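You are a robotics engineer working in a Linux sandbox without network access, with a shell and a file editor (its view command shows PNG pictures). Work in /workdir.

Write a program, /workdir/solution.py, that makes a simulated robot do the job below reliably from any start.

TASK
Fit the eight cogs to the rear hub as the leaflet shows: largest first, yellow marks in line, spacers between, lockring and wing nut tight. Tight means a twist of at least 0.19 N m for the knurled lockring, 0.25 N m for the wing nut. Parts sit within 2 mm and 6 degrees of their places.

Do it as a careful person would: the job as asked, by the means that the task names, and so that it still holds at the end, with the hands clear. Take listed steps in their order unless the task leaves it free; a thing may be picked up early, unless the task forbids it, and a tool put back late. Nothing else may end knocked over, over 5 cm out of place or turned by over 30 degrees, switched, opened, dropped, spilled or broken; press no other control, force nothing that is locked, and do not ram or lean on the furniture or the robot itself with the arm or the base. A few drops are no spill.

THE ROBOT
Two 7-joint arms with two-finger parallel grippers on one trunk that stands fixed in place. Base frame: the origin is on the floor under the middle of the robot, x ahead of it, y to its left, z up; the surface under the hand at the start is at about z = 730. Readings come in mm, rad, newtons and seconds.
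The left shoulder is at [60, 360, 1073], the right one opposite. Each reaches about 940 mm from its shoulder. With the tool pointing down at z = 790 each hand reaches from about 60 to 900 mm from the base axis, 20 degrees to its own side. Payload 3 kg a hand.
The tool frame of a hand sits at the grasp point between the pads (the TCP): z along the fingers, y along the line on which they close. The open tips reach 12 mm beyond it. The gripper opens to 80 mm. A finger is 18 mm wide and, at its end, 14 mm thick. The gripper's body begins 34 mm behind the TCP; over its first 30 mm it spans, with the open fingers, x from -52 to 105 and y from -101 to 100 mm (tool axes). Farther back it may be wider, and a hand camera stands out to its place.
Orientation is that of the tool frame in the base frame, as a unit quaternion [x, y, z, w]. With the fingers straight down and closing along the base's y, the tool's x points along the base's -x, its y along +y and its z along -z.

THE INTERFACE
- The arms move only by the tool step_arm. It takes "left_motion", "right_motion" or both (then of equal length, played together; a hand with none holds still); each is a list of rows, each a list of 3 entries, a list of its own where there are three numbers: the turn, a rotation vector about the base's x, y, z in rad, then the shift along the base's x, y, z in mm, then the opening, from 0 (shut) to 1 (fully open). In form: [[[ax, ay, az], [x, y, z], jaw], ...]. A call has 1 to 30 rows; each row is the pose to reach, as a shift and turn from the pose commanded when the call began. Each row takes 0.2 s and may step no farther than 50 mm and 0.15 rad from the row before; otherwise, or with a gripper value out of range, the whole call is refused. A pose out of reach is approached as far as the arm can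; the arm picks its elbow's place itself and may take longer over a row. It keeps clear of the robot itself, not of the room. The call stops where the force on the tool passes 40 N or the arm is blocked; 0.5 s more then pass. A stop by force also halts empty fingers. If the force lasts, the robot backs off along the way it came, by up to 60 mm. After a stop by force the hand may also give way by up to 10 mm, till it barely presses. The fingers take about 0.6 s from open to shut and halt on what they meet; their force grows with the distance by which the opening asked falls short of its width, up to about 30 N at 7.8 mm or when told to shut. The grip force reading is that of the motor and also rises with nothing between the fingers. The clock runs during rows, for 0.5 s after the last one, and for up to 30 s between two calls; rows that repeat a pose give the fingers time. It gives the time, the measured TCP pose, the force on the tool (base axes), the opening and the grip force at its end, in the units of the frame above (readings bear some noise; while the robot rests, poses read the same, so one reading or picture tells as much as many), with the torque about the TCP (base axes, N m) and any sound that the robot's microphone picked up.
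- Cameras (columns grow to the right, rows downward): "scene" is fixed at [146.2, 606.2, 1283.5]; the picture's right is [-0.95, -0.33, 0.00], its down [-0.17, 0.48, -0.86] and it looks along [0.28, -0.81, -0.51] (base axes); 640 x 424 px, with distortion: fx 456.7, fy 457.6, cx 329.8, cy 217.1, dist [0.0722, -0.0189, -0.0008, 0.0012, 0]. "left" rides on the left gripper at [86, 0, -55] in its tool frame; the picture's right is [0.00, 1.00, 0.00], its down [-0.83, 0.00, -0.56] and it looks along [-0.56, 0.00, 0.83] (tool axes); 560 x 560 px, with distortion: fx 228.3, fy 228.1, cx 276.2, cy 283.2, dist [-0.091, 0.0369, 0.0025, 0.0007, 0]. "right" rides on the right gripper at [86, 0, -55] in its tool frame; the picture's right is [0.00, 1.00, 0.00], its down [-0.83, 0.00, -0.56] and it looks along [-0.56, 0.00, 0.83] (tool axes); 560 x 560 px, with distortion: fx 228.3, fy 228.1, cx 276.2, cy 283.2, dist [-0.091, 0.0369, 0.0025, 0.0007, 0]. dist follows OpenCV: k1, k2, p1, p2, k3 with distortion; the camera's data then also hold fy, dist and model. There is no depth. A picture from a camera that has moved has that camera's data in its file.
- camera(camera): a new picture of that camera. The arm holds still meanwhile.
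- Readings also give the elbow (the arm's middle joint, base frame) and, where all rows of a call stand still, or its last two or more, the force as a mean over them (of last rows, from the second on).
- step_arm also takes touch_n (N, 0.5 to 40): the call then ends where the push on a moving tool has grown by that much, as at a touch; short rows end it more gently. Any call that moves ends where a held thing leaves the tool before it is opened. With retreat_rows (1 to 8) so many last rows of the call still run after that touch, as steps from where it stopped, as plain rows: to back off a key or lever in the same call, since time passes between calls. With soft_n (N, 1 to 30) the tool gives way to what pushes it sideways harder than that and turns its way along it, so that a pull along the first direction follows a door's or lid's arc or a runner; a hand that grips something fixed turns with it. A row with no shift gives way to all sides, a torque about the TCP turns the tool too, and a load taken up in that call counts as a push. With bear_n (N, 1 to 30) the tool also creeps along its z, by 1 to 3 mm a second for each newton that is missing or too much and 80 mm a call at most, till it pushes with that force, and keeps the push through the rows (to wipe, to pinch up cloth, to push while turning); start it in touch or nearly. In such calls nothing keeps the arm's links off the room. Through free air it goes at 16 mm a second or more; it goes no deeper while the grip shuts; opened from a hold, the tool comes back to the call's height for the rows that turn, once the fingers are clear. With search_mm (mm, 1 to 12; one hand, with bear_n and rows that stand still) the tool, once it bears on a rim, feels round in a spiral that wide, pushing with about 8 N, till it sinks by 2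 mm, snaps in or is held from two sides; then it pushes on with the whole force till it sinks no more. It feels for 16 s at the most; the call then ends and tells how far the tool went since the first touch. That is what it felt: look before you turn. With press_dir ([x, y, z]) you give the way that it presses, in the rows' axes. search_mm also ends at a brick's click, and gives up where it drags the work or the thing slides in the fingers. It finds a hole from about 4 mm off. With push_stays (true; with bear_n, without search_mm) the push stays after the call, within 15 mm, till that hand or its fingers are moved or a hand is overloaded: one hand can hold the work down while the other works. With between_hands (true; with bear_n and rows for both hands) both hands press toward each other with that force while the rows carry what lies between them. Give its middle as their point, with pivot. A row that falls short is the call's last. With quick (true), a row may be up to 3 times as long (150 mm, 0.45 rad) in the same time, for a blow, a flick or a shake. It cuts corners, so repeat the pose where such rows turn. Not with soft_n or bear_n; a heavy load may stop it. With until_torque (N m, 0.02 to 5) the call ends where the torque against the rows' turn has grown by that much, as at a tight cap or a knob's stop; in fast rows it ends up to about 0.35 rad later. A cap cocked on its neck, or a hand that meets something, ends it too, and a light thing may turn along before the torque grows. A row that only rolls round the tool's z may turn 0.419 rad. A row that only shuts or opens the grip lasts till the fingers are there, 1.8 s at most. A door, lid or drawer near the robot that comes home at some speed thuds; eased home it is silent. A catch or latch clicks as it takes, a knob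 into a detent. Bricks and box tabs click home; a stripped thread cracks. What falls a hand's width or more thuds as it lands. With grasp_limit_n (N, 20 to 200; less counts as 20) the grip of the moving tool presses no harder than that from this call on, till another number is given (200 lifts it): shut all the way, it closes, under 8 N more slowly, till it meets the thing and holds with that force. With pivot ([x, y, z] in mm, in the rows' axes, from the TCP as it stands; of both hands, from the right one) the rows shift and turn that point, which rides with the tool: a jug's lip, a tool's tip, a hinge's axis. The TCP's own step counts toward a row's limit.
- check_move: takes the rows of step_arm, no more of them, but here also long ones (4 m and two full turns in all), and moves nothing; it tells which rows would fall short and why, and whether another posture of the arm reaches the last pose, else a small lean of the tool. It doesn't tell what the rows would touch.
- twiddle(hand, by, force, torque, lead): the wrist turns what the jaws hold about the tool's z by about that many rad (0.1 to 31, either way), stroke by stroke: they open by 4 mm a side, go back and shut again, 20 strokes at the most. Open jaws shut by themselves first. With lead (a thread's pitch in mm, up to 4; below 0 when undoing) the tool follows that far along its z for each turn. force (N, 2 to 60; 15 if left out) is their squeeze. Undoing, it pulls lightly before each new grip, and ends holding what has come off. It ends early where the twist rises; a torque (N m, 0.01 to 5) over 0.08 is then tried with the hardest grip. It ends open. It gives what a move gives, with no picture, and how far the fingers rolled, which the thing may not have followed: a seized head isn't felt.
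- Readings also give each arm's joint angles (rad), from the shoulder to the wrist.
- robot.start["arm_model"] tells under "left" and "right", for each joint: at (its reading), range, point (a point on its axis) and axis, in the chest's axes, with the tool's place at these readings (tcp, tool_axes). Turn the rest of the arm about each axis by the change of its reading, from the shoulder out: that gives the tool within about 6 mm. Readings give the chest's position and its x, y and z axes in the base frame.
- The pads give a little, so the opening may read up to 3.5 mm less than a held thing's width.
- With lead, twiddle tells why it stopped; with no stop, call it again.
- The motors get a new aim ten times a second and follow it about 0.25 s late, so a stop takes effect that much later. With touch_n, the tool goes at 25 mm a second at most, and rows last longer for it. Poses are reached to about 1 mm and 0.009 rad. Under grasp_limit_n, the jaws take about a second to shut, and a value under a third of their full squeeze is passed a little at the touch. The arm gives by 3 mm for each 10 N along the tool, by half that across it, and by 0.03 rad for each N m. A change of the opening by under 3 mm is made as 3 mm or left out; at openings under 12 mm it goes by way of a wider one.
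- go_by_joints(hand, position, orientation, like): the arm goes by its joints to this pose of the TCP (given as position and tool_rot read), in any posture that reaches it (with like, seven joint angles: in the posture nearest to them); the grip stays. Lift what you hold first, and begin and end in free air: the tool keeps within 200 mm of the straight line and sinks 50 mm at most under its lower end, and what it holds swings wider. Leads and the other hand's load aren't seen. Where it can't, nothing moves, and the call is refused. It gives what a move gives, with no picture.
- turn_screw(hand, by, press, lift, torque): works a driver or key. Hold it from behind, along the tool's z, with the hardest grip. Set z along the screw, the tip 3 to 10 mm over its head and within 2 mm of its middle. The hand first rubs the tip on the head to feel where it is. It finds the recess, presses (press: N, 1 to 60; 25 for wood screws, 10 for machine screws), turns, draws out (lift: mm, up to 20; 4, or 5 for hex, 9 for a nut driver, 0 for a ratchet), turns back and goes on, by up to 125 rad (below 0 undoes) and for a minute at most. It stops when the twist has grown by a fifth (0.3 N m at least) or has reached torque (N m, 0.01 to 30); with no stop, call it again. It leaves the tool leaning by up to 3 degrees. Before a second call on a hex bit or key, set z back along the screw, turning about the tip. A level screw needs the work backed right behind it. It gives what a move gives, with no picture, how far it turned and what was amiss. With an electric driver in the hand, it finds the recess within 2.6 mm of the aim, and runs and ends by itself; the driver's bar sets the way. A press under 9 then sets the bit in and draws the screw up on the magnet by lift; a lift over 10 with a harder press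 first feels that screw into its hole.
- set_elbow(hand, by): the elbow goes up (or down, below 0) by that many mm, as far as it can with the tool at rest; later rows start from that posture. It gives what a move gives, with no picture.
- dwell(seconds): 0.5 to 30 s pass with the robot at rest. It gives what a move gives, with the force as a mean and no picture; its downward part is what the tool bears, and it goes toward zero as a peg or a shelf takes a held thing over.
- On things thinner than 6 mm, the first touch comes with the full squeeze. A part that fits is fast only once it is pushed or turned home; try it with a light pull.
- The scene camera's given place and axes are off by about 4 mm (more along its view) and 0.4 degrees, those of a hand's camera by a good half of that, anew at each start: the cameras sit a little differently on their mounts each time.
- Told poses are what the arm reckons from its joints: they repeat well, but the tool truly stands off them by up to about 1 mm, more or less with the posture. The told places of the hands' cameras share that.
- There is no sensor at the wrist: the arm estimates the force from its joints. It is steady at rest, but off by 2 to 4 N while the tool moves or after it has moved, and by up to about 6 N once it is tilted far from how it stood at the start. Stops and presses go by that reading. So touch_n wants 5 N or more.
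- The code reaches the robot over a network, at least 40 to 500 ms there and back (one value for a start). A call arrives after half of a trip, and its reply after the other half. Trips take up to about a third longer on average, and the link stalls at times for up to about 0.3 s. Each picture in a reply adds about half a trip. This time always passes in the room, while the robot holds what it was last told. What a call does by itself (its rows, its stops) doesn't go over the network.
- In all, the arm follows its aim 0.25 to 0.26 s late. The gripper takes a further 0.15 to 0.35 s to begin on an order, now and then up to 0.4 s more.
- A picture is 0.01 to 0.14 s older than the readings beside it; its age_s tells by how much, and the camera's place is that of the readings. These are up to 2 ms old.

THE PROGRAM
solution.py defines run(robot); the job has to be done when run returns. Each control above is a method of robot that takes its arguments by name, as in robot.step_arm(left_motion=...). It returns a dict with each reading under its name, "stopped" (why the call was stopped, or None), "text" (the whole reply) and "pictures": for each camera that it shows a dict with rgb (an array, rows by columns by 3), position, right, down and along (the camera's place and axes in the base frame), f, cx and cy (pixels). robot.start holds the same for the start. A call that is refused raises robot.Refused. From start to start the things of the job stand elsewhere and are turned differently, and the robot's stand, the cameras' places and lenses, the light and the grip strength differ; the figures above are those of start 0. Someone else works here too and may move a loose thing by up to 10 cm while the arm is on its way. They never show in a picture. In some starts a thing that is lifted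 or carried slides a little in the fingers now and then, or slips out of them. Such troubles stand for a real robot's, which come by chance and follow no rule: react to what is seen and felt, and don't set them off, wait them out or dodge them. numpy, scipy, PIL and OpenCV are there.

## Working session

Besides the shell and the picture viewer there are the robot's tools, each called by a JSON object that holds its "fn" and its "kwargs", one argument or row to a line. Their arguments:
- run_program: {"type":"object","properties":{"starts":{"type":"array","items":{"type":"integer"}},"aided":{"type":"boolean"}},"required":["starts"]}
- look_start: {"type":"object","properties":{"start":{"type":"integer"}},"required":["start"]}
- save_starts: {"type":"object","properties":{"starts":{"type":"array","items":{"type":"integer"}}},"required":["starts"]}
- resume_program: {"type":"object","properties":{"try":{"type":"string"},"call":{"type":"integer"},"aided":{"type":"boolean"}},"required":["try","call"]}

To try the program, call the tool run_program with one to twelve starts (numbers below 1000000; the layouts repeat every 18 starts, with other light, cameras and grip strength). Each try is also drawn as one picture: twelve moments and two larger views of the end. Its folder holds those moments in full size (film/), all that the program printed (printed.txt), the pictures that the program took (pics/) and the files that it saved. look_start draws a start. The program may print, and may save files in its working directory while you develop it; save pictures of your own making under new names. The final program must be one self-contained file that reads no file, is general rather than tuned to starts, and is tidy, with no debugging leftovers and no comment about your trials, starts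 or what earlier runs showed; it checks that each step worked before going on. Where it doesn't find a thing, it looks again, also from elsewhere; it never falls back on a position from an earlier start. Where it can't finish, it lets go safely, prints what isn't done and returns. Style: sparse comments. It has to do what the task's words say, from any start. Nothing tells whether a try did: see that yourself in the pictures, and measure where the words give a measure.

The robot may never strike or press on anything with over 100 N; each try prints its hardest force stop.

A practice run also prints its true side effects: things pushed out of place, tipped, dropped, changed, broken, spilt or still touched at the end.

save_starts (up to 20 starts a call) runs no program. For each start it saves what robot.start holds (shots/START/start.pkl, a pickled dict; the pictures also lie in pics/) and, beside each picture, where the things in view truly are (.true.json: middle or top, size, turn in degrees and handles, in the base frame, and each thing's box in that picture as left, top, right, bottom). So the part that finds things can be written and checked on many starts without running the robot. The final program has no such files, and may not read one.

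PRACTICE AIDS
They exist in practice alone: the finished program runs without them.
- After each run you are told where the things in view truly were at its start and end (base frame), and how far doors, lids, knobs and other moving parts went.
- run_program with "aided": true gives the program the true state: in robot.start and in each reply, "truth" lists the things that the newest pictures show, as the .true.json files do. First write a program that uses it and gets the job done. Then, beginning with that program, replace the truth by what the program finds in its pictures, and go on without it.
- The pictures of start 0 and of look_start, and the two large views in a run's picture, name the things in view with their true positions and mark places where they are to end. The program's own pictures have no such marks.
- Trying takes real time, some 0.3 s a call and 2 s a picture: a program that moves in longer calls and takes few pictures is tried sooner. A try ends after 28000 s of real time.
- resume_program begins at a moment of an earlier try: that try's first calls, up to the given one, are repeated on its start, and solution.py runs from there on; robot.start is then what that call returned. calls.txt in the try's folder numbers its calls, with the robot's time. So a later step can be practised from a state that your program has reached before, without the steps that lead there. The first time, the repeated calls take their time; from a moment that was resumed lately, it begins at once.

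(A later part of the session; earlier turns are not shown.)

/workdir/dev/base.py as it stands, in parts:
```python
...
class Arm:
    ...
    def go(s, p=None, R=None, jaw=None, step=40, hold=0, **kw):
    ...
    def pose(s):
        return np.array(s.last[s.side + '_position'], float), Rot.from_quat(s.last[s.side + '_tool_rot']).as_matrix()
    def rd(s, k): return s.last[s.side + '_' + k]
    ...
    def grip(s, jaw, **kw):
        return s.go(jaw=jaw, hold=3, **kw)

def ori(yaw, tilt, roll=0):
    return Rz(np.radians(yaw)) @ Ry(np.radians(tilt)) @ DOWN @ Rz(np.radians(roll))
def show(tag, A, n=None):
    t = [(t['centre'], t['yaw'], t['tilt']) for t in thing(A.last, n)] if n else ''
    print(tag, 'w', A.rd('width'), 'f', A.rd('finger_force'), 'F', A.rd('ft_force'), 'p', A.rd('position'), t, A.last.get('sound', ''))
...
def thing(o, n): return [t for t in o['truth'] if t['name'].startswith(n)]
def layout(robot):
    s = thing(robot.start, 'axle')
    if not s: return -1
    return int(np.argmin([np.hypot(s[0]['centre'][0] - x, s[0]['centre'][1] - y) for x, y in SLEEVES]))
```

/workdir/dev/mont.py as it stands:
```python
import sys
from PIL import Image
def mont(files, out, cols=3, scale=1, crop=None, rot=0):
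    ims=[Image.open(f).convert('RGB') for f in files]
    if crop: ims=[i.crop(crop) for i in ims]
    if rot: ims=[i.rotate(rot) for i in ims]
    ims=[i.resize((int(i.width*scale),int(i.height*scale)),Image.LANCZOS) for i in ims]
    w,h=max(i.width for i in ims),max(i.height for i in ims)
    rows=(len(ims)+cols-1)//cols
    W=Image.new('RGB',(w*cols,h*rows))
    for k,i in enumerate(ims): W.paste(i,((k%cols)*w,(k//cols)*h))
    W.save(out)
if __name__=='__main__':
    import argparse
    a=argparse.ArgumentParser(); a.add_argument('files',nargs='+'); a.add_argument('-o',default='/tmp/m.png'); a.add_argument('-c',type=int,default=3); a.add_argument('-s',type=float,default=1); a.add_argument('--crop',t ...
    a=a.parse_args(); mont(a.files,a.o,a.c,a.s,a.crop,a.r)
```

{"fn": "run_program", "kwargs": {
  "starts": [6],
  "aided": true
}}

```text
start 6: the program ran to its end; ended at 274 s after 70 calls; force stops 0; side effects: none; picture: runs/012_start6/film.png
truly, at the start (base frame, mm): twenty-one tooth cog middle [545.0, 100.0, 762.0], turned -80.0 degrees; cog spacer middle [650.0, -240.0, 756.0], turned -90.0 degrees; nineteen tooth cog middle [440.0, 195.0, 762.0], turned -115.0 degrees; cog spacer middle [650.0, -320.0, 756.0], turned -90.0 degrees; seventeen tooth cog middle [660.0, 100.0, 762.0], turned -60.0 degrees; cog spacer middle [650.0, -400.0, 756.0], turned -90.0 degrees; sixteen tooth cog middle [660.0, 205.0, 762.0], turned -105.0 degrees; cog spacer middle [575.0, -280.0, 756.0], turned -90.0 degrees; fifteen tooth cog middle [432.0, 85.0, 762.0], turned -90.0 degrees; cog spacer middle [575.0, -360.0, 756.0], turned -90.0 degrees; fourteen tooth cog middle [545.0, 210.0, 762.0], turned -70.0 degrees; cog spacer middle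 [575.0, -440.0, 756.0], turned -90.0 degrees; thirteen tooth cog middle [660.0, 5.0, 762.0], turned -125.0 degrees; cog spacer middle [500.0, -240.0, 756.0], turned -90.0 degrees; twelve tooth cog middle [545.0, -3.0, 762.0], turned -75.0 degrees; axle sleeve middle [695.0, -82.0, 748.0], turned -22.0 degrees
truly, at the end (base frame, mm): twenty-one tooth cog middle [545.0, 100.0, 762.0], turned -80.0 degrees; cog spacer middle [650.0, -240.0, 756.0], turned -90.0 degrees; nineteen tooth cog middle [440.0, 195.0, 762.0], turned -115.0 degrees; cog spacer middle [650.0, -320.0, 756.0], turned -90.0 degrees; seventeen tooth cog middle [660.0, 100.0, 762.0], turned -60.0 degrees; cog spacer middle [650.0, -400.0, 756.0], turned -90.0 degrees; sixteen tooth cog middle [660.0, 205.0, 762.0], turned -105.0 degrees; cog spacer middle [575.0, -280.0, 756.0], turned -90.0 degrees; fifteen tooth cog middle [432.0, 85.0, 762.0], turned -90.0 degrees; cog spacer middle [575.0, -360.0, 756.0], turned -90.0 degrees; fourteen tooth cog middle [545.0, 210.0, 762.0], turned -70.0 degrees; cog spacer middle [575.0, -440.0, 756.0], turned -90.0 degrees; thirteen tooth cog middle [660.0, 5.0, 762.0], turned -125.0 degrees; cog spacer middle [500.0, -240.0, 756.0], turned -90.0 degrees; twelve tooth cog middle [545.0, -3.0, 762.0], turned -75.0 degrees; axle sleeve middle [695.0, -82.0, 748.0], turned -22.0 degrees
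 -81.0, 776.2] [([695.0, -82.0, 748.0], -22.0, 0)] 
grip w 0.0 f 20.9 F [3.6, 2.6, 0.3] p [695.7, -81.5, 776.2] [([695.0, -82.0, 748.0], -22.0, 0)] 
STOP stopped in row 11 (right hand): the force on the tool changed by as much as was asked; the
sleeve down w 0.0 f 21.6 F [0.9, 0.2, 0.6] p [579.9, -116.0, 918.3] [([695.0, -82.0, 748.0], -22.0, 0)] 
open w 32.0 f 0.0 F [1.1, 0.3, 0.2] p [579.9, -116.0, 918.3] [([695.0, -82.0, 748.0], -22.0, 0)] 
down w 40.0 f 0.0 F [0.6, 0.4, 0.2] p [439.4, -175.1, 759.5] [] 
grip w 20.6 f 29.4 F [0.6, 0.3, 0.5] p [439.4, -175.0, 759.7] [] 
STOP stopped in row 29 (right hand): the force on the tool changed by as much as was asked; the
washer down w 20.6 f 30.2 F [0.8, 0.1, 0.7] p [579.9, -115.3, 894.8] [] 
open w 35.5 f 0.1 F [0.7, 0.0, 0.5] p [580.0, -115.2, 894.8] [] 
down w 39.6 f 0.0 F [0.2, 0.5, 0.7] p [452.8, -374.6, 752.6]  
grip w 19.0 f 31.8 F [0.3, 1.0, 0.7] p [452.8, -374.6, 752.5]  
STOP stopped in row 14 (right hand): the force on the tool changed by as much as was asked; the
nut down w 19.2 f 30.5 F [0.3, -0.1, 0.0] p [579.9, -115.0, 912.0]  
time_s: 194.1 | left_position: [449.8, 349.3, 1049.9] | left_tool_rot: [-0.001, 1.0, 0.0, 0.001] | left_ft_force: [0.2, 1.5, -0.7] | left_mean force: [0.16, 1.48, -0.7] | left_wrist_torque: [0.01, 0.03, 0.09] | left_width: 80.1 | left_finger_force: 0.2 | left_joint angles: [0.136, -0.464, -0.105, 2.597, -0.054, 1.005, 0.073] | left_elbow: [-6.0, 378.1, 1391.7] | right_position: [580.3, -115.3, 912.3] | right_tool_rot: [0.348, 0.938, -0.002, -0.001] | right_ft_force: [0.4, 1.3, -1.5] | right_mean force: [0.3, 1.44, -1.52] | right_wrist_torque: [-0.19, 0.11, 0.1] | right_width: 31.3 | right_finger_force: 0.1 | right_joint angles
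tw w 31.3 f 0.1 F [0.4, 1.3, -1.5] p [580.3, -115.3, 912.3]  
time_s: 264.1 | left_position: [449.8, 349.3, 1049.9] | left_tool_rot: [-0.001, 1.0, 0.0, 0.001] | left_ft_force: [0.3, 1.9, -0.9] | left_mean force: [0.28, 2.02, -0.83] | left_wrist_torque: [-0.01, 0.02, 0.1] | left_width: 80.1 | left_finger_force: 0.1 | left_joint angles: [0.136, -0.464, -0.105, 2.597, -0.054, 1.005, 0.073] | left_elbow: [-6.0, 378.1, 1391.7] | right_position: [579.9, -115.5, 910.5] | right_tool_rot: [0.579, 0.816, -0.002, 0.003] | right_ft_force: [0.9, -0.5, -0.4] | right_mean force: [0.78, -0.25, -0.37] | right_wrist_torque: [0.09, 0.14, -0.03] | right_width: 31.3 | right_finger_force: 0.1 | right_joint an
tw w 31.3 f 0.1 F [0.9, -0.5, -0.4] p [579.9, -115.5, 910.5]
```

```bash
cd /workdir; cut -c1-200 runs/012_start6/printed.txt; cat runs/012_start6/calls.txt | tr '\n' ';'; python3 dev/mont.py $(ls runs/012_start6/pics/*.png | tail -n +4) -c 5 -s 1.1 --crop 140 140 420 420
```

```text
down w 60.0 f 0.0 F [0.2, -0.7, 0.7] p [455.0, 3.0, 752.5]  
grip w 40.0 f 30.0 F [-0.1, -0.7, 0.9] p [454.9, 3.0, 752.7]  
STOP stopped in row 11 (right hand): the force on the tool changed by as much as was asked; the
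ring down w 39.8 f 29.7 F [1.3, 1.3, 0.4] p [580.2, -115.0, 885.9]  
[0.113, 0.363, 0.328, 2.126, -0.182, 0.679, 1.087]
time_s: 44.1 | left_position: [449.7, 349.2, 1049.9] | left_tool_rot: [-0.001, 1.0, 0.0, 0.001] | left_ft_force: [0.4, 0.7, -1.4] | left_mean force: [0.29, 0.63, -1.33] | left_wrist_torque: [0.04, 0.0
tw w 60.9 f 0.1 F [1.0, -0.1, -0.6] p [580.0, -114.9, 885.3]  
time_s: 109.6 | left_position: [449.7, 349.2, 1049.9] | left_tool_rot: [-0.001, 1.0, 0.0, 0.001] | left_ft_force: [0.2, -0.1, -1.0] | left_mean force: [0.22, 0.04, -0.98] | left_wrist_torque: [0.08, 0
tw w 60.9 f 0.3 F [0.3, 0.4, -0.3] p [579.8, -114.9, 882.8]  
STOP stopped in row 4 (right hand): the force on the tool changed by as much as was asked; the 
down w 40.0 f 0.1 F [2.4, 0.3, 0.5] p [695.7, -81.0, 776.2] [([695.0, -82.0, 748.0], -22.0, 0)] 
grip w 0.0 f 20.9 F [3.6, 2.6, 0.3] p [695.7, -81.5, 776.2] [([695.0, -82.0, 748.0], -22.0, 0)] 
STOP stopped in row 11 (right hand): the force on the tool changed by as much as was asked; the
sleeve down w 0.0 f 21.6 F [0.9, 0.2, 0.6] p [579.9, -116.0, 918.3] [([695.0, -82.0, 748.0], -22.0, 0)] 
open w 32.0 f 0.0 F [1.1, 0.3, 0.2] p [579.9, -116.0, 918.3] [([695.0, -82.0, 748.0], -22.0, 0)] 
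down w 40.0 f 0.0 F [0.6, 0.4, 0.2] p [439.4, -175.1, 759.5] [] 
grip w 20.6 f 29.4 F [0.6, 0.3, 0.5] p [439.4, -175.0, 759.7] [] 
STOP stopped in row 29 (right hand): the force on the tool changed by as much as was asked; the
washer down w 20.6 f 30.2 F [0.8, 0.1, 0.7] p [579.9, -115.3, 894.8] [] 
open w 35.5 f 0.1 F [0.7, 0.0, 0.5] p [580.0, -115.2, 894.8] [] 
down w 39.6 f 0.0 F [0.2, 0.5, 0.7] p [452.8, -374.6, 752.6]  
grip w 19.0 f 31.8 F [0.3, 1.0, 0.7] p [452.8, -374.6, 752.5]  
STOP stopped in row 14 (right hand): the force on the tool changed by as much as was asked; the
nut down w 19.2 f 30.5 F [0.3, -0.1, 0.0] p [579.9, -115.0, 912.0]  
time_s: 194.1 | left_position: [449.8, 349.3, 1049.9] | left_tool_rot: [-0.001, 1.0, 0.0, 0.001] | left_ft_force: [0.2, 1.5, -0.7] | left_mean force: [0.16, 1.48, -0.7] | left_wrist_torque: [0.01, 0.0
tw w 31.3 f 0.1 F [0.4, 1.3, -1.5] p [580.3, -115.3, 912.3]  
time_s: 264.1 | left_position: [449.8, 349.3, 1049.9] | left_tool_rot: [-0.001, 1.0, 0.0, 0.001] | left_ft_force: [0.3, 1.9, -0.9] | left_mean force: [0.28, 2.02, -0.83] | left_wrist_torque: [-0.01, 0
tw w 31.3 f 0.1 F [0.9, -0.5, -0.4] p [579.9, -115.5, 910.5]  
1 1.6 s step_arm;2 3.9 s step_arm;3 5.5 s step_arm;4 7.0 s step_arm;5 9.2 s step_arm;6 10.6 s step_arm;7 11.9 s step_arm;8 13.5 s step_arm;9 13.6 s camera;10 15.2 s step_arm;11 15.9 s step_arm;12 17.7 s step_arm;13 20.4 s step_arm;14 20.5 s camera;15 44.1 s twiddle;16 109.6 s twiddle;17 109.6 s camera;18 111.1 s step_arm;19 111.2 s camera;20 113.8 s step_arm;21 115.5 s step_arm;22 116.9 s step_arm;23 119.5 s step_arm;24 120.9 s step_arm;25 121.6 s step_arm;26 123.2 s step_arm;27 123.3 s camera;28 124.5 s step_arm;29 125.2 s step_arm;30 128.0 s step_arm;31 128.1 s camera;32 129.9 s step_arm;33 130.9 s step_arm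;34 130.9 s camera;35 132.5 s step_arm;36 134.1 s step_arm;37 135.7 s step_arm;38 138.0 s step_arm;39 139.4 s step_arm;40 140.8 s step_arm;41 142.3 s step_arm;42 142.4 s camera;43 143.8 s step_arm;44 144.6 s step_arm;45 150.9 s step_arm;46 151.0 s camera;47 152.8 s step_arm;48 153.8 s step_arm;49 153.8 s camera;50 156.2 s step_arm;51 157.7 s step_arm;52 159.3 s step_arm;53 161.7 s step_arm;54 163.0 s step_arm;55 164.4 s step_arm;56 166.0 s step_arm;57 166.0 s camera;58 168.2 s step_arm;59 169.0 s step_arm;60 172.5 s step_arm;61 172.5 s camera;62 194.1 s twiddle;63 194.1 s camera;64 264.1 s twiddle;65 264.2 s camera;66 265.7 s step_arm;67 268.4 s step_arm;68 272.0 s step_arm;69 272.1 s camera;70 273.5 s step_arm;
```

View /tmp/m.png

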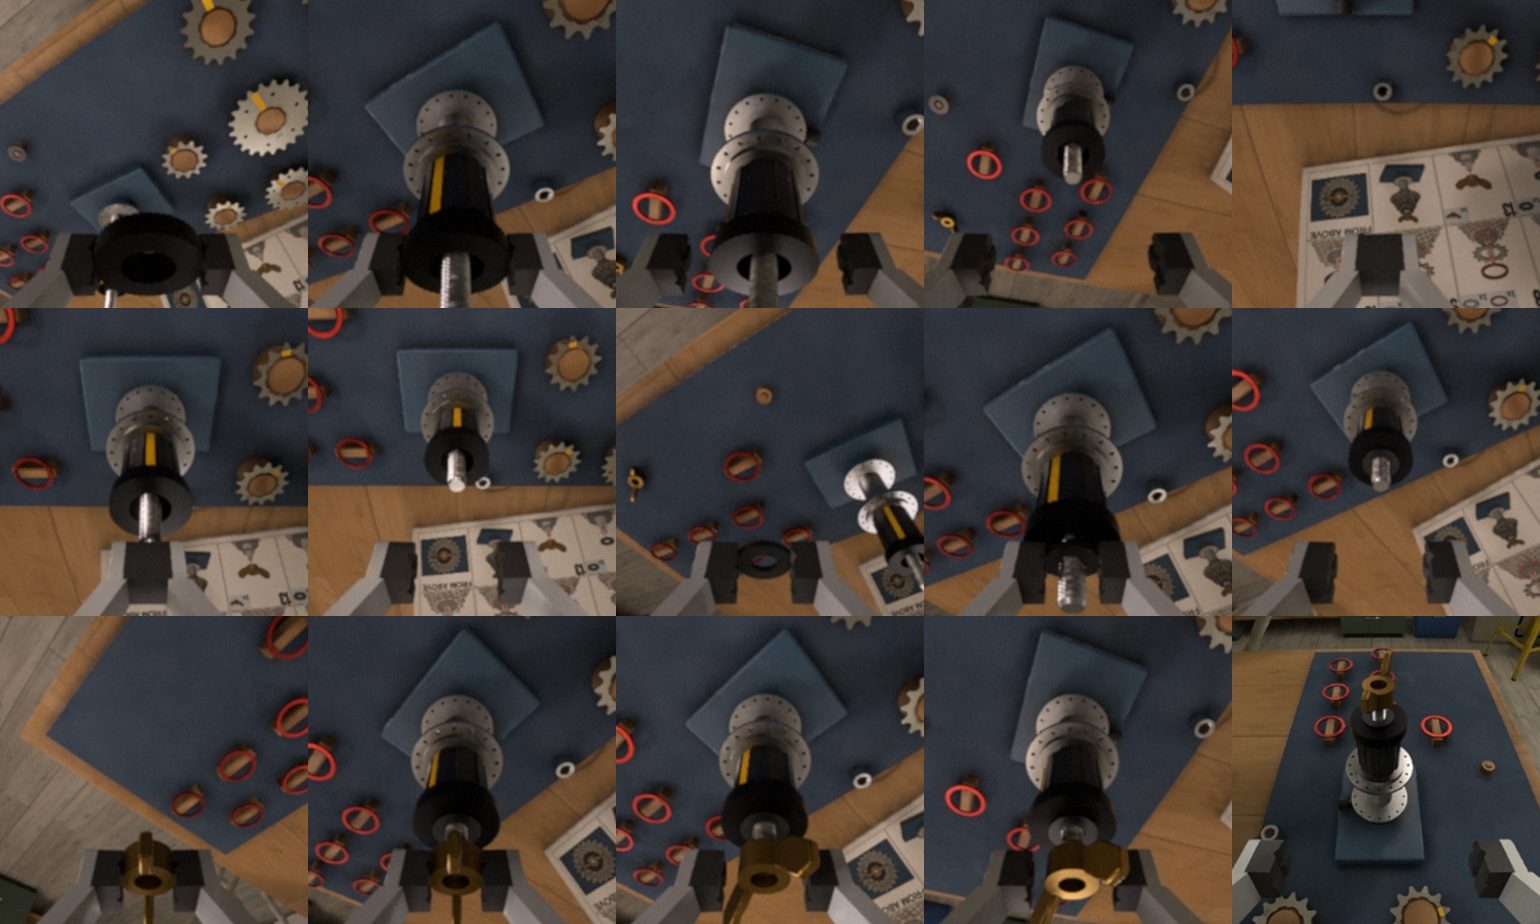

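```bash
cd /workdir; cat dev/base.py > solution.py; cat >> solution.py <<'E'

def run(robot):
    np.set_printoptions(suppress=True)
    L, R = Arm(robot, 'left'), Arm(robot, 'right')
    c = np.array(thing(robot.start, 'twenty')[0]['centre'])
    H = c + [35, -215, -762]
    k = layout(robot)
    A, name, c, yaw0, yaw1, tilt, off = {
        9: (L, 'seventeen', H + [80, 215, 762], 110, 80, 34, [-3, 0, 7]),
        0: (L, 'fifteen', H + [-148, 200, 762], 80, 80, 0, [0, 0, 9]),
        6: (R, 'cog spacer', H + [-5, -245, 756.5], -90, -90, 34, [-3, 0, 7]),
        10: (R, 'cog spacer', H + [-5, -245, 756.5], -90, -90, 0, [0, 0, 8.5])}[k]
    (R if A is L else L).go([450, -450 if A is L else 450, 1050])
    def tr(o): return [(t['centre'], t['yaw'], t['tilt']) for t in thing(o, name) if t['centre'][2] > 790]
    Q = ori(yaw0, tilt)
    p = c - Q @ off
    A.go(p + [0, 0, 200], Q, jaw=1 if A is L else 0.7)
    A.go(p + [0, 0, 25]); robot.camera(camera=A.side)
    A.go(p, step=5, touch_n=8); show('down', A)
    A.grip(0, grasp_limit_n=20); A.grip(0, grasp_limit_n=200); show('grip', A)
    A.go(p + [0, 0, 20], step=5)
    A.go([p[0], p[1], 935])
    def at(dx, dy, z, a=0):
        Q = ori(yaw1 + a, tilt); return H + [dx, dy, z] - Q @ off, Q
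    A.go(*at(0, 0, 925)); robot.camera(camera=A.side)
    A.go(*at(0, 0, 875), step=10, touch_n=8); robot.camera(camera=A.side)
    for d in [(1, 0, 0), (0, 1.2, 0), (-1.5, -1, 0), (0, -2, 0), (1, 1, 1), (-1, 0, -1), (2, 2, 0)]:
        A.go(*at(d[0], d[1], 873, d[2]))
        t0 = A.last['time_s']
        o = robot.step_arm(**{A.side + '_motion': [[[0, 0, 0], [0, 0, 0], 0]] * 3}, bear_n=5, search_mm=3, press_dir=[0, 0, -1])
        A.last = o; A.p, A.R = A.pose()
        print(d, round(o['time_s'] - t0, 1), (A.p - at(0, 0, 0, d[2])[0]).round(1), A.rd('ft_force'), A.rd('width'), tr(o), o['stopped'], [l for l in o['text'].split('\n') if not l.startswith(('left', 'right', 'time', 'chest', 'truth'))])
        A.go([A.p[0], A.p[1], at(0, 0, 875)[0][2]], step=3)
        print('   ', tr(A.last))
    robot.camera(camera=A.side)
E
```

```text
(no output)
```

{"fn": "run_program", "kwargs": {
  "starts": [9,0,6,10],
  "aided": true
}}

```text
start 9: the program ran to its end; ended at 126 s after 35 calls; force stops 0; side effects: wh cog17 is still touched; picture: runs/013_start9/film.png
truly, at the start (base frame, mm): twenty-one tooth cog middle [445.0, 150.0, 762.0], turned -80.0 degrees; cog spacer middle [550.0, -190.0, 756.0], turned -90.0 degrees; nineteen tooth cog middle [340.0, 245.0, 762.0], turned -115.0 degrees; cog spacer middle [550.0, -270.0, 756.0], turned -90.0 degrees; seventeen tooth cog middle [560.0, 150.0, 762.0], turned -60.0 degrees; cog spacer middle [550.0, -350.0, 756.0], turned -90.0 degrees; sixteen tooth cog middle [560.0, 255.0, 762.0], turned -105.0 degrees; cog spacer middle [475.0, -230.0, 756.0], turned -90.0 degrees; fifteen tooth cog middle [332.0, 135.0, 762.0], turned -90.0 degrees; cog spacer middle [475.0, -310.0, 756.0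], turned -90.0 degrees; fourteen tooth cog middle [445.0, 260.0, 762.0], turned -70.0 degrees; cog spacer middle [475.0, -390.0, 756.0], turned -90.0 degrees; thirteen tooth cog middle [560.0, 55.0, 762.0], turned -125.0 degrees; cog spacer middle [400.0, -190.0, 756.0], turned -90.0 degrees; twelve tooth cog middle [445.0, 47.0, 762.0], turned -75.0 degrees; axle sleeve middle [318.0, -201.0, 748.0], turned 1.0 degrees
truly, at the end (base frame, mm): twenty-one tooth cog middle [445.0, 150.0, 762.0], turned -80.0 degrees; cog spacer middle [550.0, -190.0, 756.0], turned -90.0 degrees; nineteen tooth cog middle [340.0, 245.0, 762.0], turned -115.0 degrees; cog spacer middle [550.0, -270.0, 756.0], turned -90.0 degrees; seventeen tooth cog middle [480.0, -65.0, 876.0], turned -90.0 degrees; cog spacer middle [550.0, -350.0, 756.0], turned -90.0 degrees; sixteen tooth cog middle [560.0, 255.0, 762.0], turned -105.0 degrees; cog spacer middle [475.0, -230.0, 756.0], turned -90.0 degrees; fifteen tooth cog middle [332.0, 135.0, 762.0], turned -90.0 degrees; cog spacer middle [475.0, -310.0, 756.0], turned -90.0 degrees; fourteen tooth cog middle [445.0, 260.0, 762.0], turned -70.0 degrees; cog spacer middle [475.0, -390.0, 756.0], turned -90.0 degrees; thirteen tooth cog middle [560.0, 55.0, 762.0], turned -125.0 degrees; cog spacer middle [400.0, -190.0, 756.0], turned -90.0 degrees; twelve tooth cog middle [445.0, 47.0, 762.0], turned -75.0 degrees; axle sleeve middle [318.0, -201.0, 748.0], turned 1.0 degrees
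asured one ['the left tool went since the first touch: [-0.4, -0.3, -0.1]', 'stopped in row 3 (left hand): it sank and bears again, or is held from two sides; the commanded pose is now the measured one']
    [([480.0, -65.0, 875.0], -90.0, 0)]
(-1.5, -1, 0) 13.4 [  0.1   0.1 834.3] [-2.0, 1.5, 1.0] 70.5 [([480.0, -65.0, 835.0], -90.0, 0)] stopped in row 3 (left hand): it sank and bears again, or is held from two sides; the commanded pose is now the measured one ['the left tool went since the first touch: [1.0, 1.5, -36.4]', 'stopped in row 3 (left hand): it sank and bears again, or is held from two sides; the commanded pose is now the measured one']
    [([480.0, -64.0, 875.0], -90.0, 0)]
(0, -2, 0) 8.6 [  0.1  -0.2 834. ] [-1.5, 2.8, 0.3] 70.5 [([480.0, -65.0, 835.0], -90.0, 0)] stopped in row 3 (left hand): it sank and bears again, or is held from two sides; the commanded pose is now the measured one ['the left tool went since the first touch: [0.0, 2.4, -36.2]', 'stopped in row 3 (left hand): it sank and bears again, or is held from two sides; the commanded pose is now the measured one']
    [([480.0, -64.0, 876.0], -90.0, 0)]
(1, 1, 1) 8.2 [ -0.1   0.1 834.2] [-3.8, 2.8, 0.7] 70.5 [([480.0, -65.0, 835.0], -89.0, 0)] stopped in row 3 (left hand): it sank and bears again, or is held from two sides; the commanded pose is now the measured one ['the left tool went since the first touch: [-1.1, -1.1, -36.2]', 'stopped in row 3 (left hand): it sank and bears again, or is held from two sides; the commanded pose is now the measured one']
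    [([480.0, -64.0, 876.0], -89.0, 0)]
(-1, 0, -1) 7.1 [  0.3  -0.2 834.1] [0.3, 2.7, 0.8] 70.5 [([480.0, -65.0, 835.0], -91.0, 0)] stopped in row 3 (left hand): it sank and bears again, or is held from two sides; the commanded pose is now the measured one ['the left tool went since the first touch: [1.2, 0.4, -36.0]', 'stopped in row 3 (left hand): it sank and bears again, or is held from two sides; the commanded pose is now the measured one']
    [([480.0, -65.0, 876.0], -91.0, 0)]
(2, 2, 0) 8.0 [  0.1  -0.2 834.1] [-1.9, 4.0, 0.0] 70.5 [([480.0, -65.0, 835.0], -90.0, 0)] stopped in row 3 (left hand): it sank and bears again, or is held from two sides; the commanded pose is now the measured one ['the left tool went since the first touch: [-1.4, -2.7, -36.2]', 'stopped in row 3 (left hand): it sank and bears again, or is held from two sides; the commanded pose is now the measured one']
    [([480.0, -65.0, 876.0], -90.0, 0)]

start 0: the program ran to its end; ended at 79 s after 35 calls; force stops 0; side effects: wh cog15 is still touched; picture: runs/013_start0/film.png
truly, at the start (base frame, mm): twenty-one tooth cog middle [445.0, 50.0, 762.0], turned -80.0 degrees; cog spacer middle [550.0, -290.0, 756.0], turned -90.0 degrees; nineteen tooth cog middle [340.0, 145.0, 762.0], turned -115.0 degrees; cog spacer middle [550.0, -370.0, 756.0], turned -90.0 degrees; seventeen tooth cog middle [560.0, 50.0, 762.0], turned -60.0 degrees; cog spacer middle [550.0, -450.0, 756.0], turned -90.0 degrees; sixteen tooth cog middle [560.0, 155.0, 762.0], turned -105.0 degrees; cog spacer middle [475.0, -330.0, 756.0], turned -90.0 degrees; fifteen tooth cog middle [332.0, 35.0, 762.0], turned -90.0 degrees; cog spacer middle [475.0, -410.0, 756.0], turned -90.0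 degrees; fourteen tooth cog middle [445.0, 160.0, 762.0], turned -70.0 degrees; cog spacer middle [475.0, -490.0, 756.0], turned -90.0 degrees; thirteen tooth cog middle [560.0, -45.0, 762.0], turned -125.0 degrees; cog spacer middle [400.0, -290.0, 756.0], turned -90.0 degrees; twelve tooth cog middle [445.0, -53.0, 762.0], turned -75.0 degrees; axle sleeve middle [309.0, -126.0, 748.0], turned 16.0 degrees
truly, at the end (base frame, mm): twenty-one tooth cog middle [445.0, 50.0, 762.0], turned -80.0 degrees; cog spacer middle [550.0, -290.0, 756.0], turned -90.0 degrees; nineteen tooth cog middle [340.0, 145.0, 762.0], turned -115.0 degrees; cog spacer middle [550.0, -370.0, 756.0], turned -90.0 degrees; seventeen tooth cog middle [560.0, 50.0, 762.0], turned -60.0 degrees; cog spacer middle [550.0, -450.0, 756.0], turned -90.0 degrees; sixteen tooth cog middle [560.0, 155.0, 762.0], turned -105.0 degrees; cog spacer middle [475.0, -330.0, 756.0], turned -90.0 degrees; fifteen tooth cog middle [480.0, -165.0, 875.0], turned -90.0 degrees; cog spacer middle [475.0, -410.0, 756.0], turned -90.0 degrees; fourteen tooth cog middle [445.0, 160.0, 762.0], turned -70.0 degrees; cog spacer middle [475.0, -490.0, 756.0], turned -90.0 degrees; thirteen tooth cog middle [560.0, -45.0, 762.0], turned -125.0 degrees; cog spacer middle [400.0, -290.0, 756.0], turned -90.0 degrees; twelve tooth cog middle [445.0, -53.0, 762.0], turned -75.0 degrees; axle sleeve middle [309.0, -126.0, 748.0], turned 16.0 degrees
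ne ['the left tool went since the first touch: [0.9, -1.1, -8.8]', 'stopped in row 3 (left hand): it sank and bears again, or is held from two sides; the commanded pose is now the measured one']
    [([480.0, -164.0, 875.0], -90.0, 2)]
(-1.5, -1, 0) 4.5 [  0.3   0.  862.5] [1.0, -1.6, 0.3] 62.1 [([480.0, -165.0, 862.0], -90.0, 1)] stopped in row 3 (left hand): it sank and bears again, or is held from two sides; the commanded pose is now the measured one ['the left tool went since the first touch: [1.1, 1.4, -8.8]', 'stopped in row 3 (left hand): it sank and bears again, or is held from two sides; the commanded pose is now the measured one']
    [([480.0, -165.0, 875.0], -90.0, 1)]
(0, -2, 0) 5.8 [  0.4  -0.1 862.7] [1.3, -0.8, 2.2] 62.1 [([480.0, -165.0, 863.0], -91.0, 1)] stopped in row 3 (left hand): it sank and bears again, or is held from two sides; the commanded pose is now the measured one ['the left tool went since the first touch: [-0.1, 2.3, -8.5]', 'stopped in row 3 (left hand): it sank and bears again, or is held from two sides; the commanded pose is now the measured one']
    [([480.0, -165.0, 875.0], -91.0, 1)]
(1, 1, 1) 3.7 [  0.4   0.2 862.7] [-0.6, 0.4, 1.9] 62.1 [([480.0, -165.0, 863.0], -89.0, 2)] stopped in row 3 (left hand): it sank and bears again, or is held from two sides; the commanded pose is now the measured one ['the left tool went since the first touch: [-0.3, -1.2, -8.5]', 'stopped in row 3 (left hand): it sank and bears again, or is held from two sides; the commanded pose is now the measured one']
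    [([480.0, -165.0, 875.0], -89.0, 2)]
(-1, 0, -1) 3.3 [  0.2   0.  862.8] [1.6, -0.4, 1.1] 62.1 [([480.0, -165.0, 863.0], -91.0, 2)] stopped in row 3 (left hand): it sank and bears again, or is held from two sides; the commanded pose is now the measured one ['the left tool went since the first touch: [0.8, 0.2, -8.5]', 'stopped in row 3 (left hand): it sank and bears again, or is held from two sides; the commanded pose is now the measured one']
    [([480.0, -165.0, 875.0], -91.0, 2)]
(2, 2, 0) 10.4 [  0.1  -0.2 862.7] [-0.2, -0.3, 3.3] 62.1 [([480.0, -165.0, 863.0], -90.0, 3)] stopped in row 3 (left hand): it sank and bears again, or is held from two sides; the commanded pose is now the measured one ['the left tool went since the first touch: [-2.1, -2.1, -8.2]', 'stopped in row 3 (left hand): it sank and bears again, or is held from two sides; the commanded pose is now the measured one']
    [([480.0, -165.0, 875.0], -90.0, 3)]

start 6: the program ran to its end; ended at 109 s after 35 calls; force stops 0; side effects: wh spacer4 is still touched; picture: runs/013_start6/film.png
truly, at the start (base frame, mm): twenty-one tooth cog middle [545.0, 100.0, 762.0], turned -80.0 degrees; cog spacer middle [650.0, -240.0, 756.0], turned -90.0 degrees; nineteen tooth cog middle [440.0, 195.0, 762.0], turned -115.0 degrees; cog spacer middle [650.0, -320.0, 756.0], turned -90.0 degrees; seventeen tooth cog middle [660.0, 100.0, 762.0], turned -60.0 degrees; cog spacer middle [650.0, -400.0, 756.0], turned -90.0 degrees; sixteen tooth cog middle [660.0, 205.0, 762.0], turned -105.0 degrees; cog spacer middle [575.0, -280.0, 756.0], turned -90.0 degrees; fifteen tooth cog middle [432.0, 85.0, 762.0], turned -90.0 degrees; cog spacer middle [575.0, -360.0, 756.0],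 turned -90.0 degrees; fourteen tooth cog middle [545.0, 210.0, 762.0], turned -70.0 degrees; cog spacer middle [575.0, -440.0, 756.0], turned -90.0 degrees; thirteen tooth cog middle [660.0, 5.0, 762.0], turned -125.0 degrees; cog spacer middle [500.0, -240.0, 756.0], turned -90.0 degrees; twelve tooth cog middle [545.0, -3.0, 762.0], turned -75.0 degrees; axle sleeve middle [695.0, -82.0, 748.0], turned -22.0 degrees
truly, at the end (base frame, mm): twenty-one tooth cog middle [545.0, 100.0, 762.0], turned -80.0 degrees; cog spacer middle [650.0, -240.0, 756.0], turned -90.0 degrees; nineteen tooth cog middle [440.0, 195.0, 762.0], turned -115.0 degrees; cog spacer middle [650.0, -320.0, 756.0], turned -90.0 degrees; seventeen tooth cog middle [660.0, 100.0, 762.0], turned -60.0 degrees; cog spacer middle [650.0, -400.0, 756.0], turned -90.0 degrees; sixteen tooth cog middle [660.0, 205.0, 762.0], turned -105.0 degrees; cog spacer middle [575.0, -280.0, 756.0], turned -90.0 degrees; fifteen tooth cog middle [432.0, 85.0, 762.0], turned -90.0 degrees; cog spacer middle [580.0, -115.0, 876.0], turned -91.0 degrees; fourteen tooth cog middle [545.0, 210.0, 762.0], turned -70.0 degrees; cog spacer middle [575.0, -440.0, 756.0], turned -90.0 degrees; thirteen tooth cog middle [660.0, 5.0, 762.0], turned -125.0 degrees; cog spacer middle [500.0, -240.0, 756.0], turned -90.0 degrees; twelve tooth cog middle [545.0, -3.0, 762.0], turned -75.0 degrees; axle sleeve middle [695.0, -82.0, 748.0], turned -22.0 degrees
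went since the first touch: [0.0, -2.1, -29.5]', 'stopped in row 3 (right hand): it sank and bears again, or is held from two sides; the commanded pose is now the measured one']
    [([580.0, -115.0, 875.0], -91.0, 4)]
(-1.5, -1, 0) 7.2 [ -0.4  -0.5 841.6] [1.8, -0.6, 0.8] 41.0 [([580.0, -115.0, 842.0], -90.0, 0)] stopped in row 3 (right hand): it sank and bears again, or is held from two sides; the commanded pose is now the measured one ['the right tool went since the first touch: [0.9, 0.9, -30.1]', 'stopped in row 3 (right hand): it sank and bears again, or is held from two sides; the commanded pose is now the measured one']
    [([580.0, -115.0, 875.0], -90.0, 0)]
(0, -2, 0) 12.7 [ -0.5  -0.8 841.7] [2.3, -1.7, 1.5] 41.0 [([580.0, -115.0, 842.0], -90.0, 0)] stopped in row 3 (right hand): it sank and bears again, or is held from two sides; the commanded pose is now the measured one ['the right tool went since the first touch: [-0.1, 0.1, 0.0]', 'stopped in row 3 (right hand): it sank and bears again, or is held from two sides; the commanded pose is now the measured one']
    [([580.0, -115.0, 876.0], -90.0, 0)]
(1, 1, 1) 6.8 [  0.2  -0.1 841.6] [1.2, -1.3, 1.8] 41.0 [([580.0, -115.0, 842.0], -89.0, 0)] stopped in row 3 (right hand): it sank and bears again, or is held from two sides; the commanded pose is now the measured one ['the right tool went since the first touch: [-1.0, -1.6, -29.5]', 'stopped in row 3 (right hand): it sank and bears again, or is held from two sides; the commanded pose is now the measured one']
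    [([580.0, -115.0, 876.0], -89.0, 0)]
(-1, 0, -1) 11.6 [ -0.1  -0.3 841.7] [1.3, -2.0, 0.8] 41.0 [([580.0, -115.0, 842.0], -91.0, 1)] stopped in row 3 (right hand): it sank and bears again, or is held from two sides; the commanded pose is now the measured one ['the right tool went since the first touch: [0.3, 0.5, 0.0]', 'stopped in row 3 (right hand): it sank and bears again, or is held from two sides; the commanded pose is now the measured one']
    [([580.0, -115.0, 876.0], -91.0, 1)]
(2, 2, 0) 10.0 [ -0.4  -0.3 841.5] [1.1, -1.7, 0.1] 41.0 [([580.0, -115.0, 843.0], -91.0, 1)] stopped in row 3 (right hand): it sank and bears again, or is held from two sides; the commanded pose is now the measured one ['the right tool went since the first touch: [-2.8, -2.3, -29.4]', 'stopped in row 3 (right hand): it sank and bears again, or is held from two sides; the commanded pose is now the measured one']
    [([580.0, -115.0, 876.0], -91.0, 1)]

start 10: the program ran to its end; ended at 86 s after 35 calls; force stops 0; side effects: wh spacer4 is still touched; picture: runs/013_start10/film.png
truly, at the start (base frame, mm): twenty-one tooth cog middle [445.0, 150.0, 762.0], turned -80.0 degrees; cog spacer middle [550.0, -190.0, 756.0], turned -90.0 degrees; nineteen tooth cog middle [340.0, 245.0, 762.0], turned -115.0 degrees; cog spacer middle [550.0, -270.0, 756.0], turned -90.0 degrees; seventeen tooth cog middle [560.0, 150.0, 762.0], turned -60.0 degrees; cog spacer middle [550.0, -350.0, 756.0], turned -90.0 degrees; sixteen tooth cog middle [560.0, 255.0, 762.0], turned -105.0 degrees; cog spacer middle [475.0, -230.0, 756.0], turned -90.0 degrees; fifteen tooth cog middle [332.0, 135.0, 762.0], turned -90.0 degrees; cog spacer middle [475.0, -310.0,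 756.0], turned -90.0 degrees; fourteen tooth cog middle [445.0, 260.0, 762.0], turned -70.0 degrees; cog spacer middle [475.0, -390.0, 756.0], turned -90.0 degrees; thirteen tooth cog middle [560.0, 55.0, 762.0], turned -125.0 degrees; cog spacer middle [400.0, -190.0, 756.0], turned -90.0 degrees; twelve tooth cog middle [445.0, 47.0, 762.0], turned -75.0 degrees; axle sleeve middle [559.0, -31.0, 748.0], turned 22.0 degrees
truly, at the end (base frame, mm): twenty-one tooth cog middle [445.0, 150.0, 762.0], turned -80.0 degrees; cog spacer middle [550.0, -190.0, 756.0], turned -90.0 degrees; nineteen tooth cog middle [340.0, 245.0, 762.0], turned -115.0 degrees; cog spacer middle [550.0, -270.0, 756.0], turned -90.0 degrees; seventeen tooth cog middle [560.0, 150.0, 762.0], turned -60.0 degrees; cog spacer middle [550.0, -350.0, 756.0], turned -90.0 degrees; sixteen tooth cog middle [560.0, 255.0, 762.0], turned -105.0 degrees; cog spacer middle [475.0, -230.0, 756.0], turned -90.0 degrees; fifteen tooth cog middle [332.0, 135.0, 762.0], turned -90.0 degrees; cog spacer middle [480.0, -65.0, 875.0], turned -90.0 degrees; fourteen tooth cog middle [445.0, 260.0, 762.0], turned -70.0 degrees; cog spacer middle [475.0, -390.0, 756.0], turned -90.0 degrees; thirteen tooth cog middle [560.0, 55.0, 762.0], turned -125.0 degrees; cog spacer middle [400.0, -190.0, 756.0], turned -90.0 degrees; twelve tooth cog middle [445.0, 47.0, 762.0], turned -75.0 degrees; axle sleeve middle [559.0, -31.0, 748.0], turned 22.0 degrees
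['the right tool went since the first touch: [-0.3, -1.1, -8.6]', 'stopped in row 3 (right hand): it sank and bears again, or is held from two sides; the commanded pose is now the measured one']
    [([480.0, -65.0, 875.0], -90.0, 0)]
(-1.5, -1, 0) 4.7 [  0.   -0.3 863.3] [-0.7, 1.3, 1.5] 40.7 [([480.0, -65.0, 863.0], -90.0, 0)] stopped in row 3 (right hand): it sank and bears again, or is held from two sides; the commanded pose is now the measured one ['the right tool went since the first touch: [1.6, 0.5, -8.7]', 'stopped in row 3 (right hand): it sank and bears again, or is held from two sides; the commanded pose is now the measured one']
    [([480.0, -65.0, 875.0], -90.0, 0)]
(0, -2, 0) 4.3 [ -0.1  -0.6 863.2] [0.4, 1.2, 0.0] 40.7 [([480.0, -65.0, 863.0], -90.0, 2)] stopped in row 3 (right hand): it sank and bears again, or is held from two sides; the commanded pose is now the measured one ['the right tool went since the first touch: [-0.4, 1.2, -8.5]', 'stopped in row 3 (right hand): it sank and bears again, or is held from two sides; the commanded pose is now the measured one']
    [([480.0, -65.0, 875.0], -90.0, 2)]
(1, 1, 1) 5.5 [  0.3  -0.3 863.2] [0.0, 0.3, -0.3] 40.7 [([480.0, -65.0, 863.0], -89.0, 2)] stopped in row 3 (right hand): it sank and bears again, or is held from two sides; the commanded pose is now the measured one ['the right tool went since the first touch: [-1.1, -1.4, -9.0]', 'stopped in row 3 (right hand): it sank and bears again, or is held from two sides; the commanded pose is now the measured one']
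    [([480.0, -65.0, 875.0], -89.0, 2)]
(-1, 0, -1) 7.1 [ -0.2   0.1 863.2] [-0.5, -0.1, 0.1] 40.7 [([480.0, -65.0, 863.0], -91.0, 2)] stopped in row 3 (right hand): it sank and bears again, or is held from two sides; the commanded pose is now the measured one ['the right tool went since the first touch: [0.2, 0.4, 0.0]', 'stopped in row 3 (right hand): it sank and bears again, or is held from two sides; the commanded pose is now the measured one']
    [([480.0, -65.0, 875.0], -91.0, 2)]
(2, 2, 0) 6.8 [ -0.2  -0.1 863.3] [0.1, 1.0, 0.1] 40.7 [([480.0, -65.0, 863.0], -90.0, 0)] stopped in row 3 (right hand): it sank and bears again, or is held from two sides; the commanded pose is now the measured one ['the right tool went since the first touch: [-2.3, -1.8, -8.9]', 'stopped in row 3 (right hand): it sank and bears again, or is held from two sides; the commanded pose is now the measured one']
    [([480.0, -65.0, 875.0], -90.0, 0)]
```

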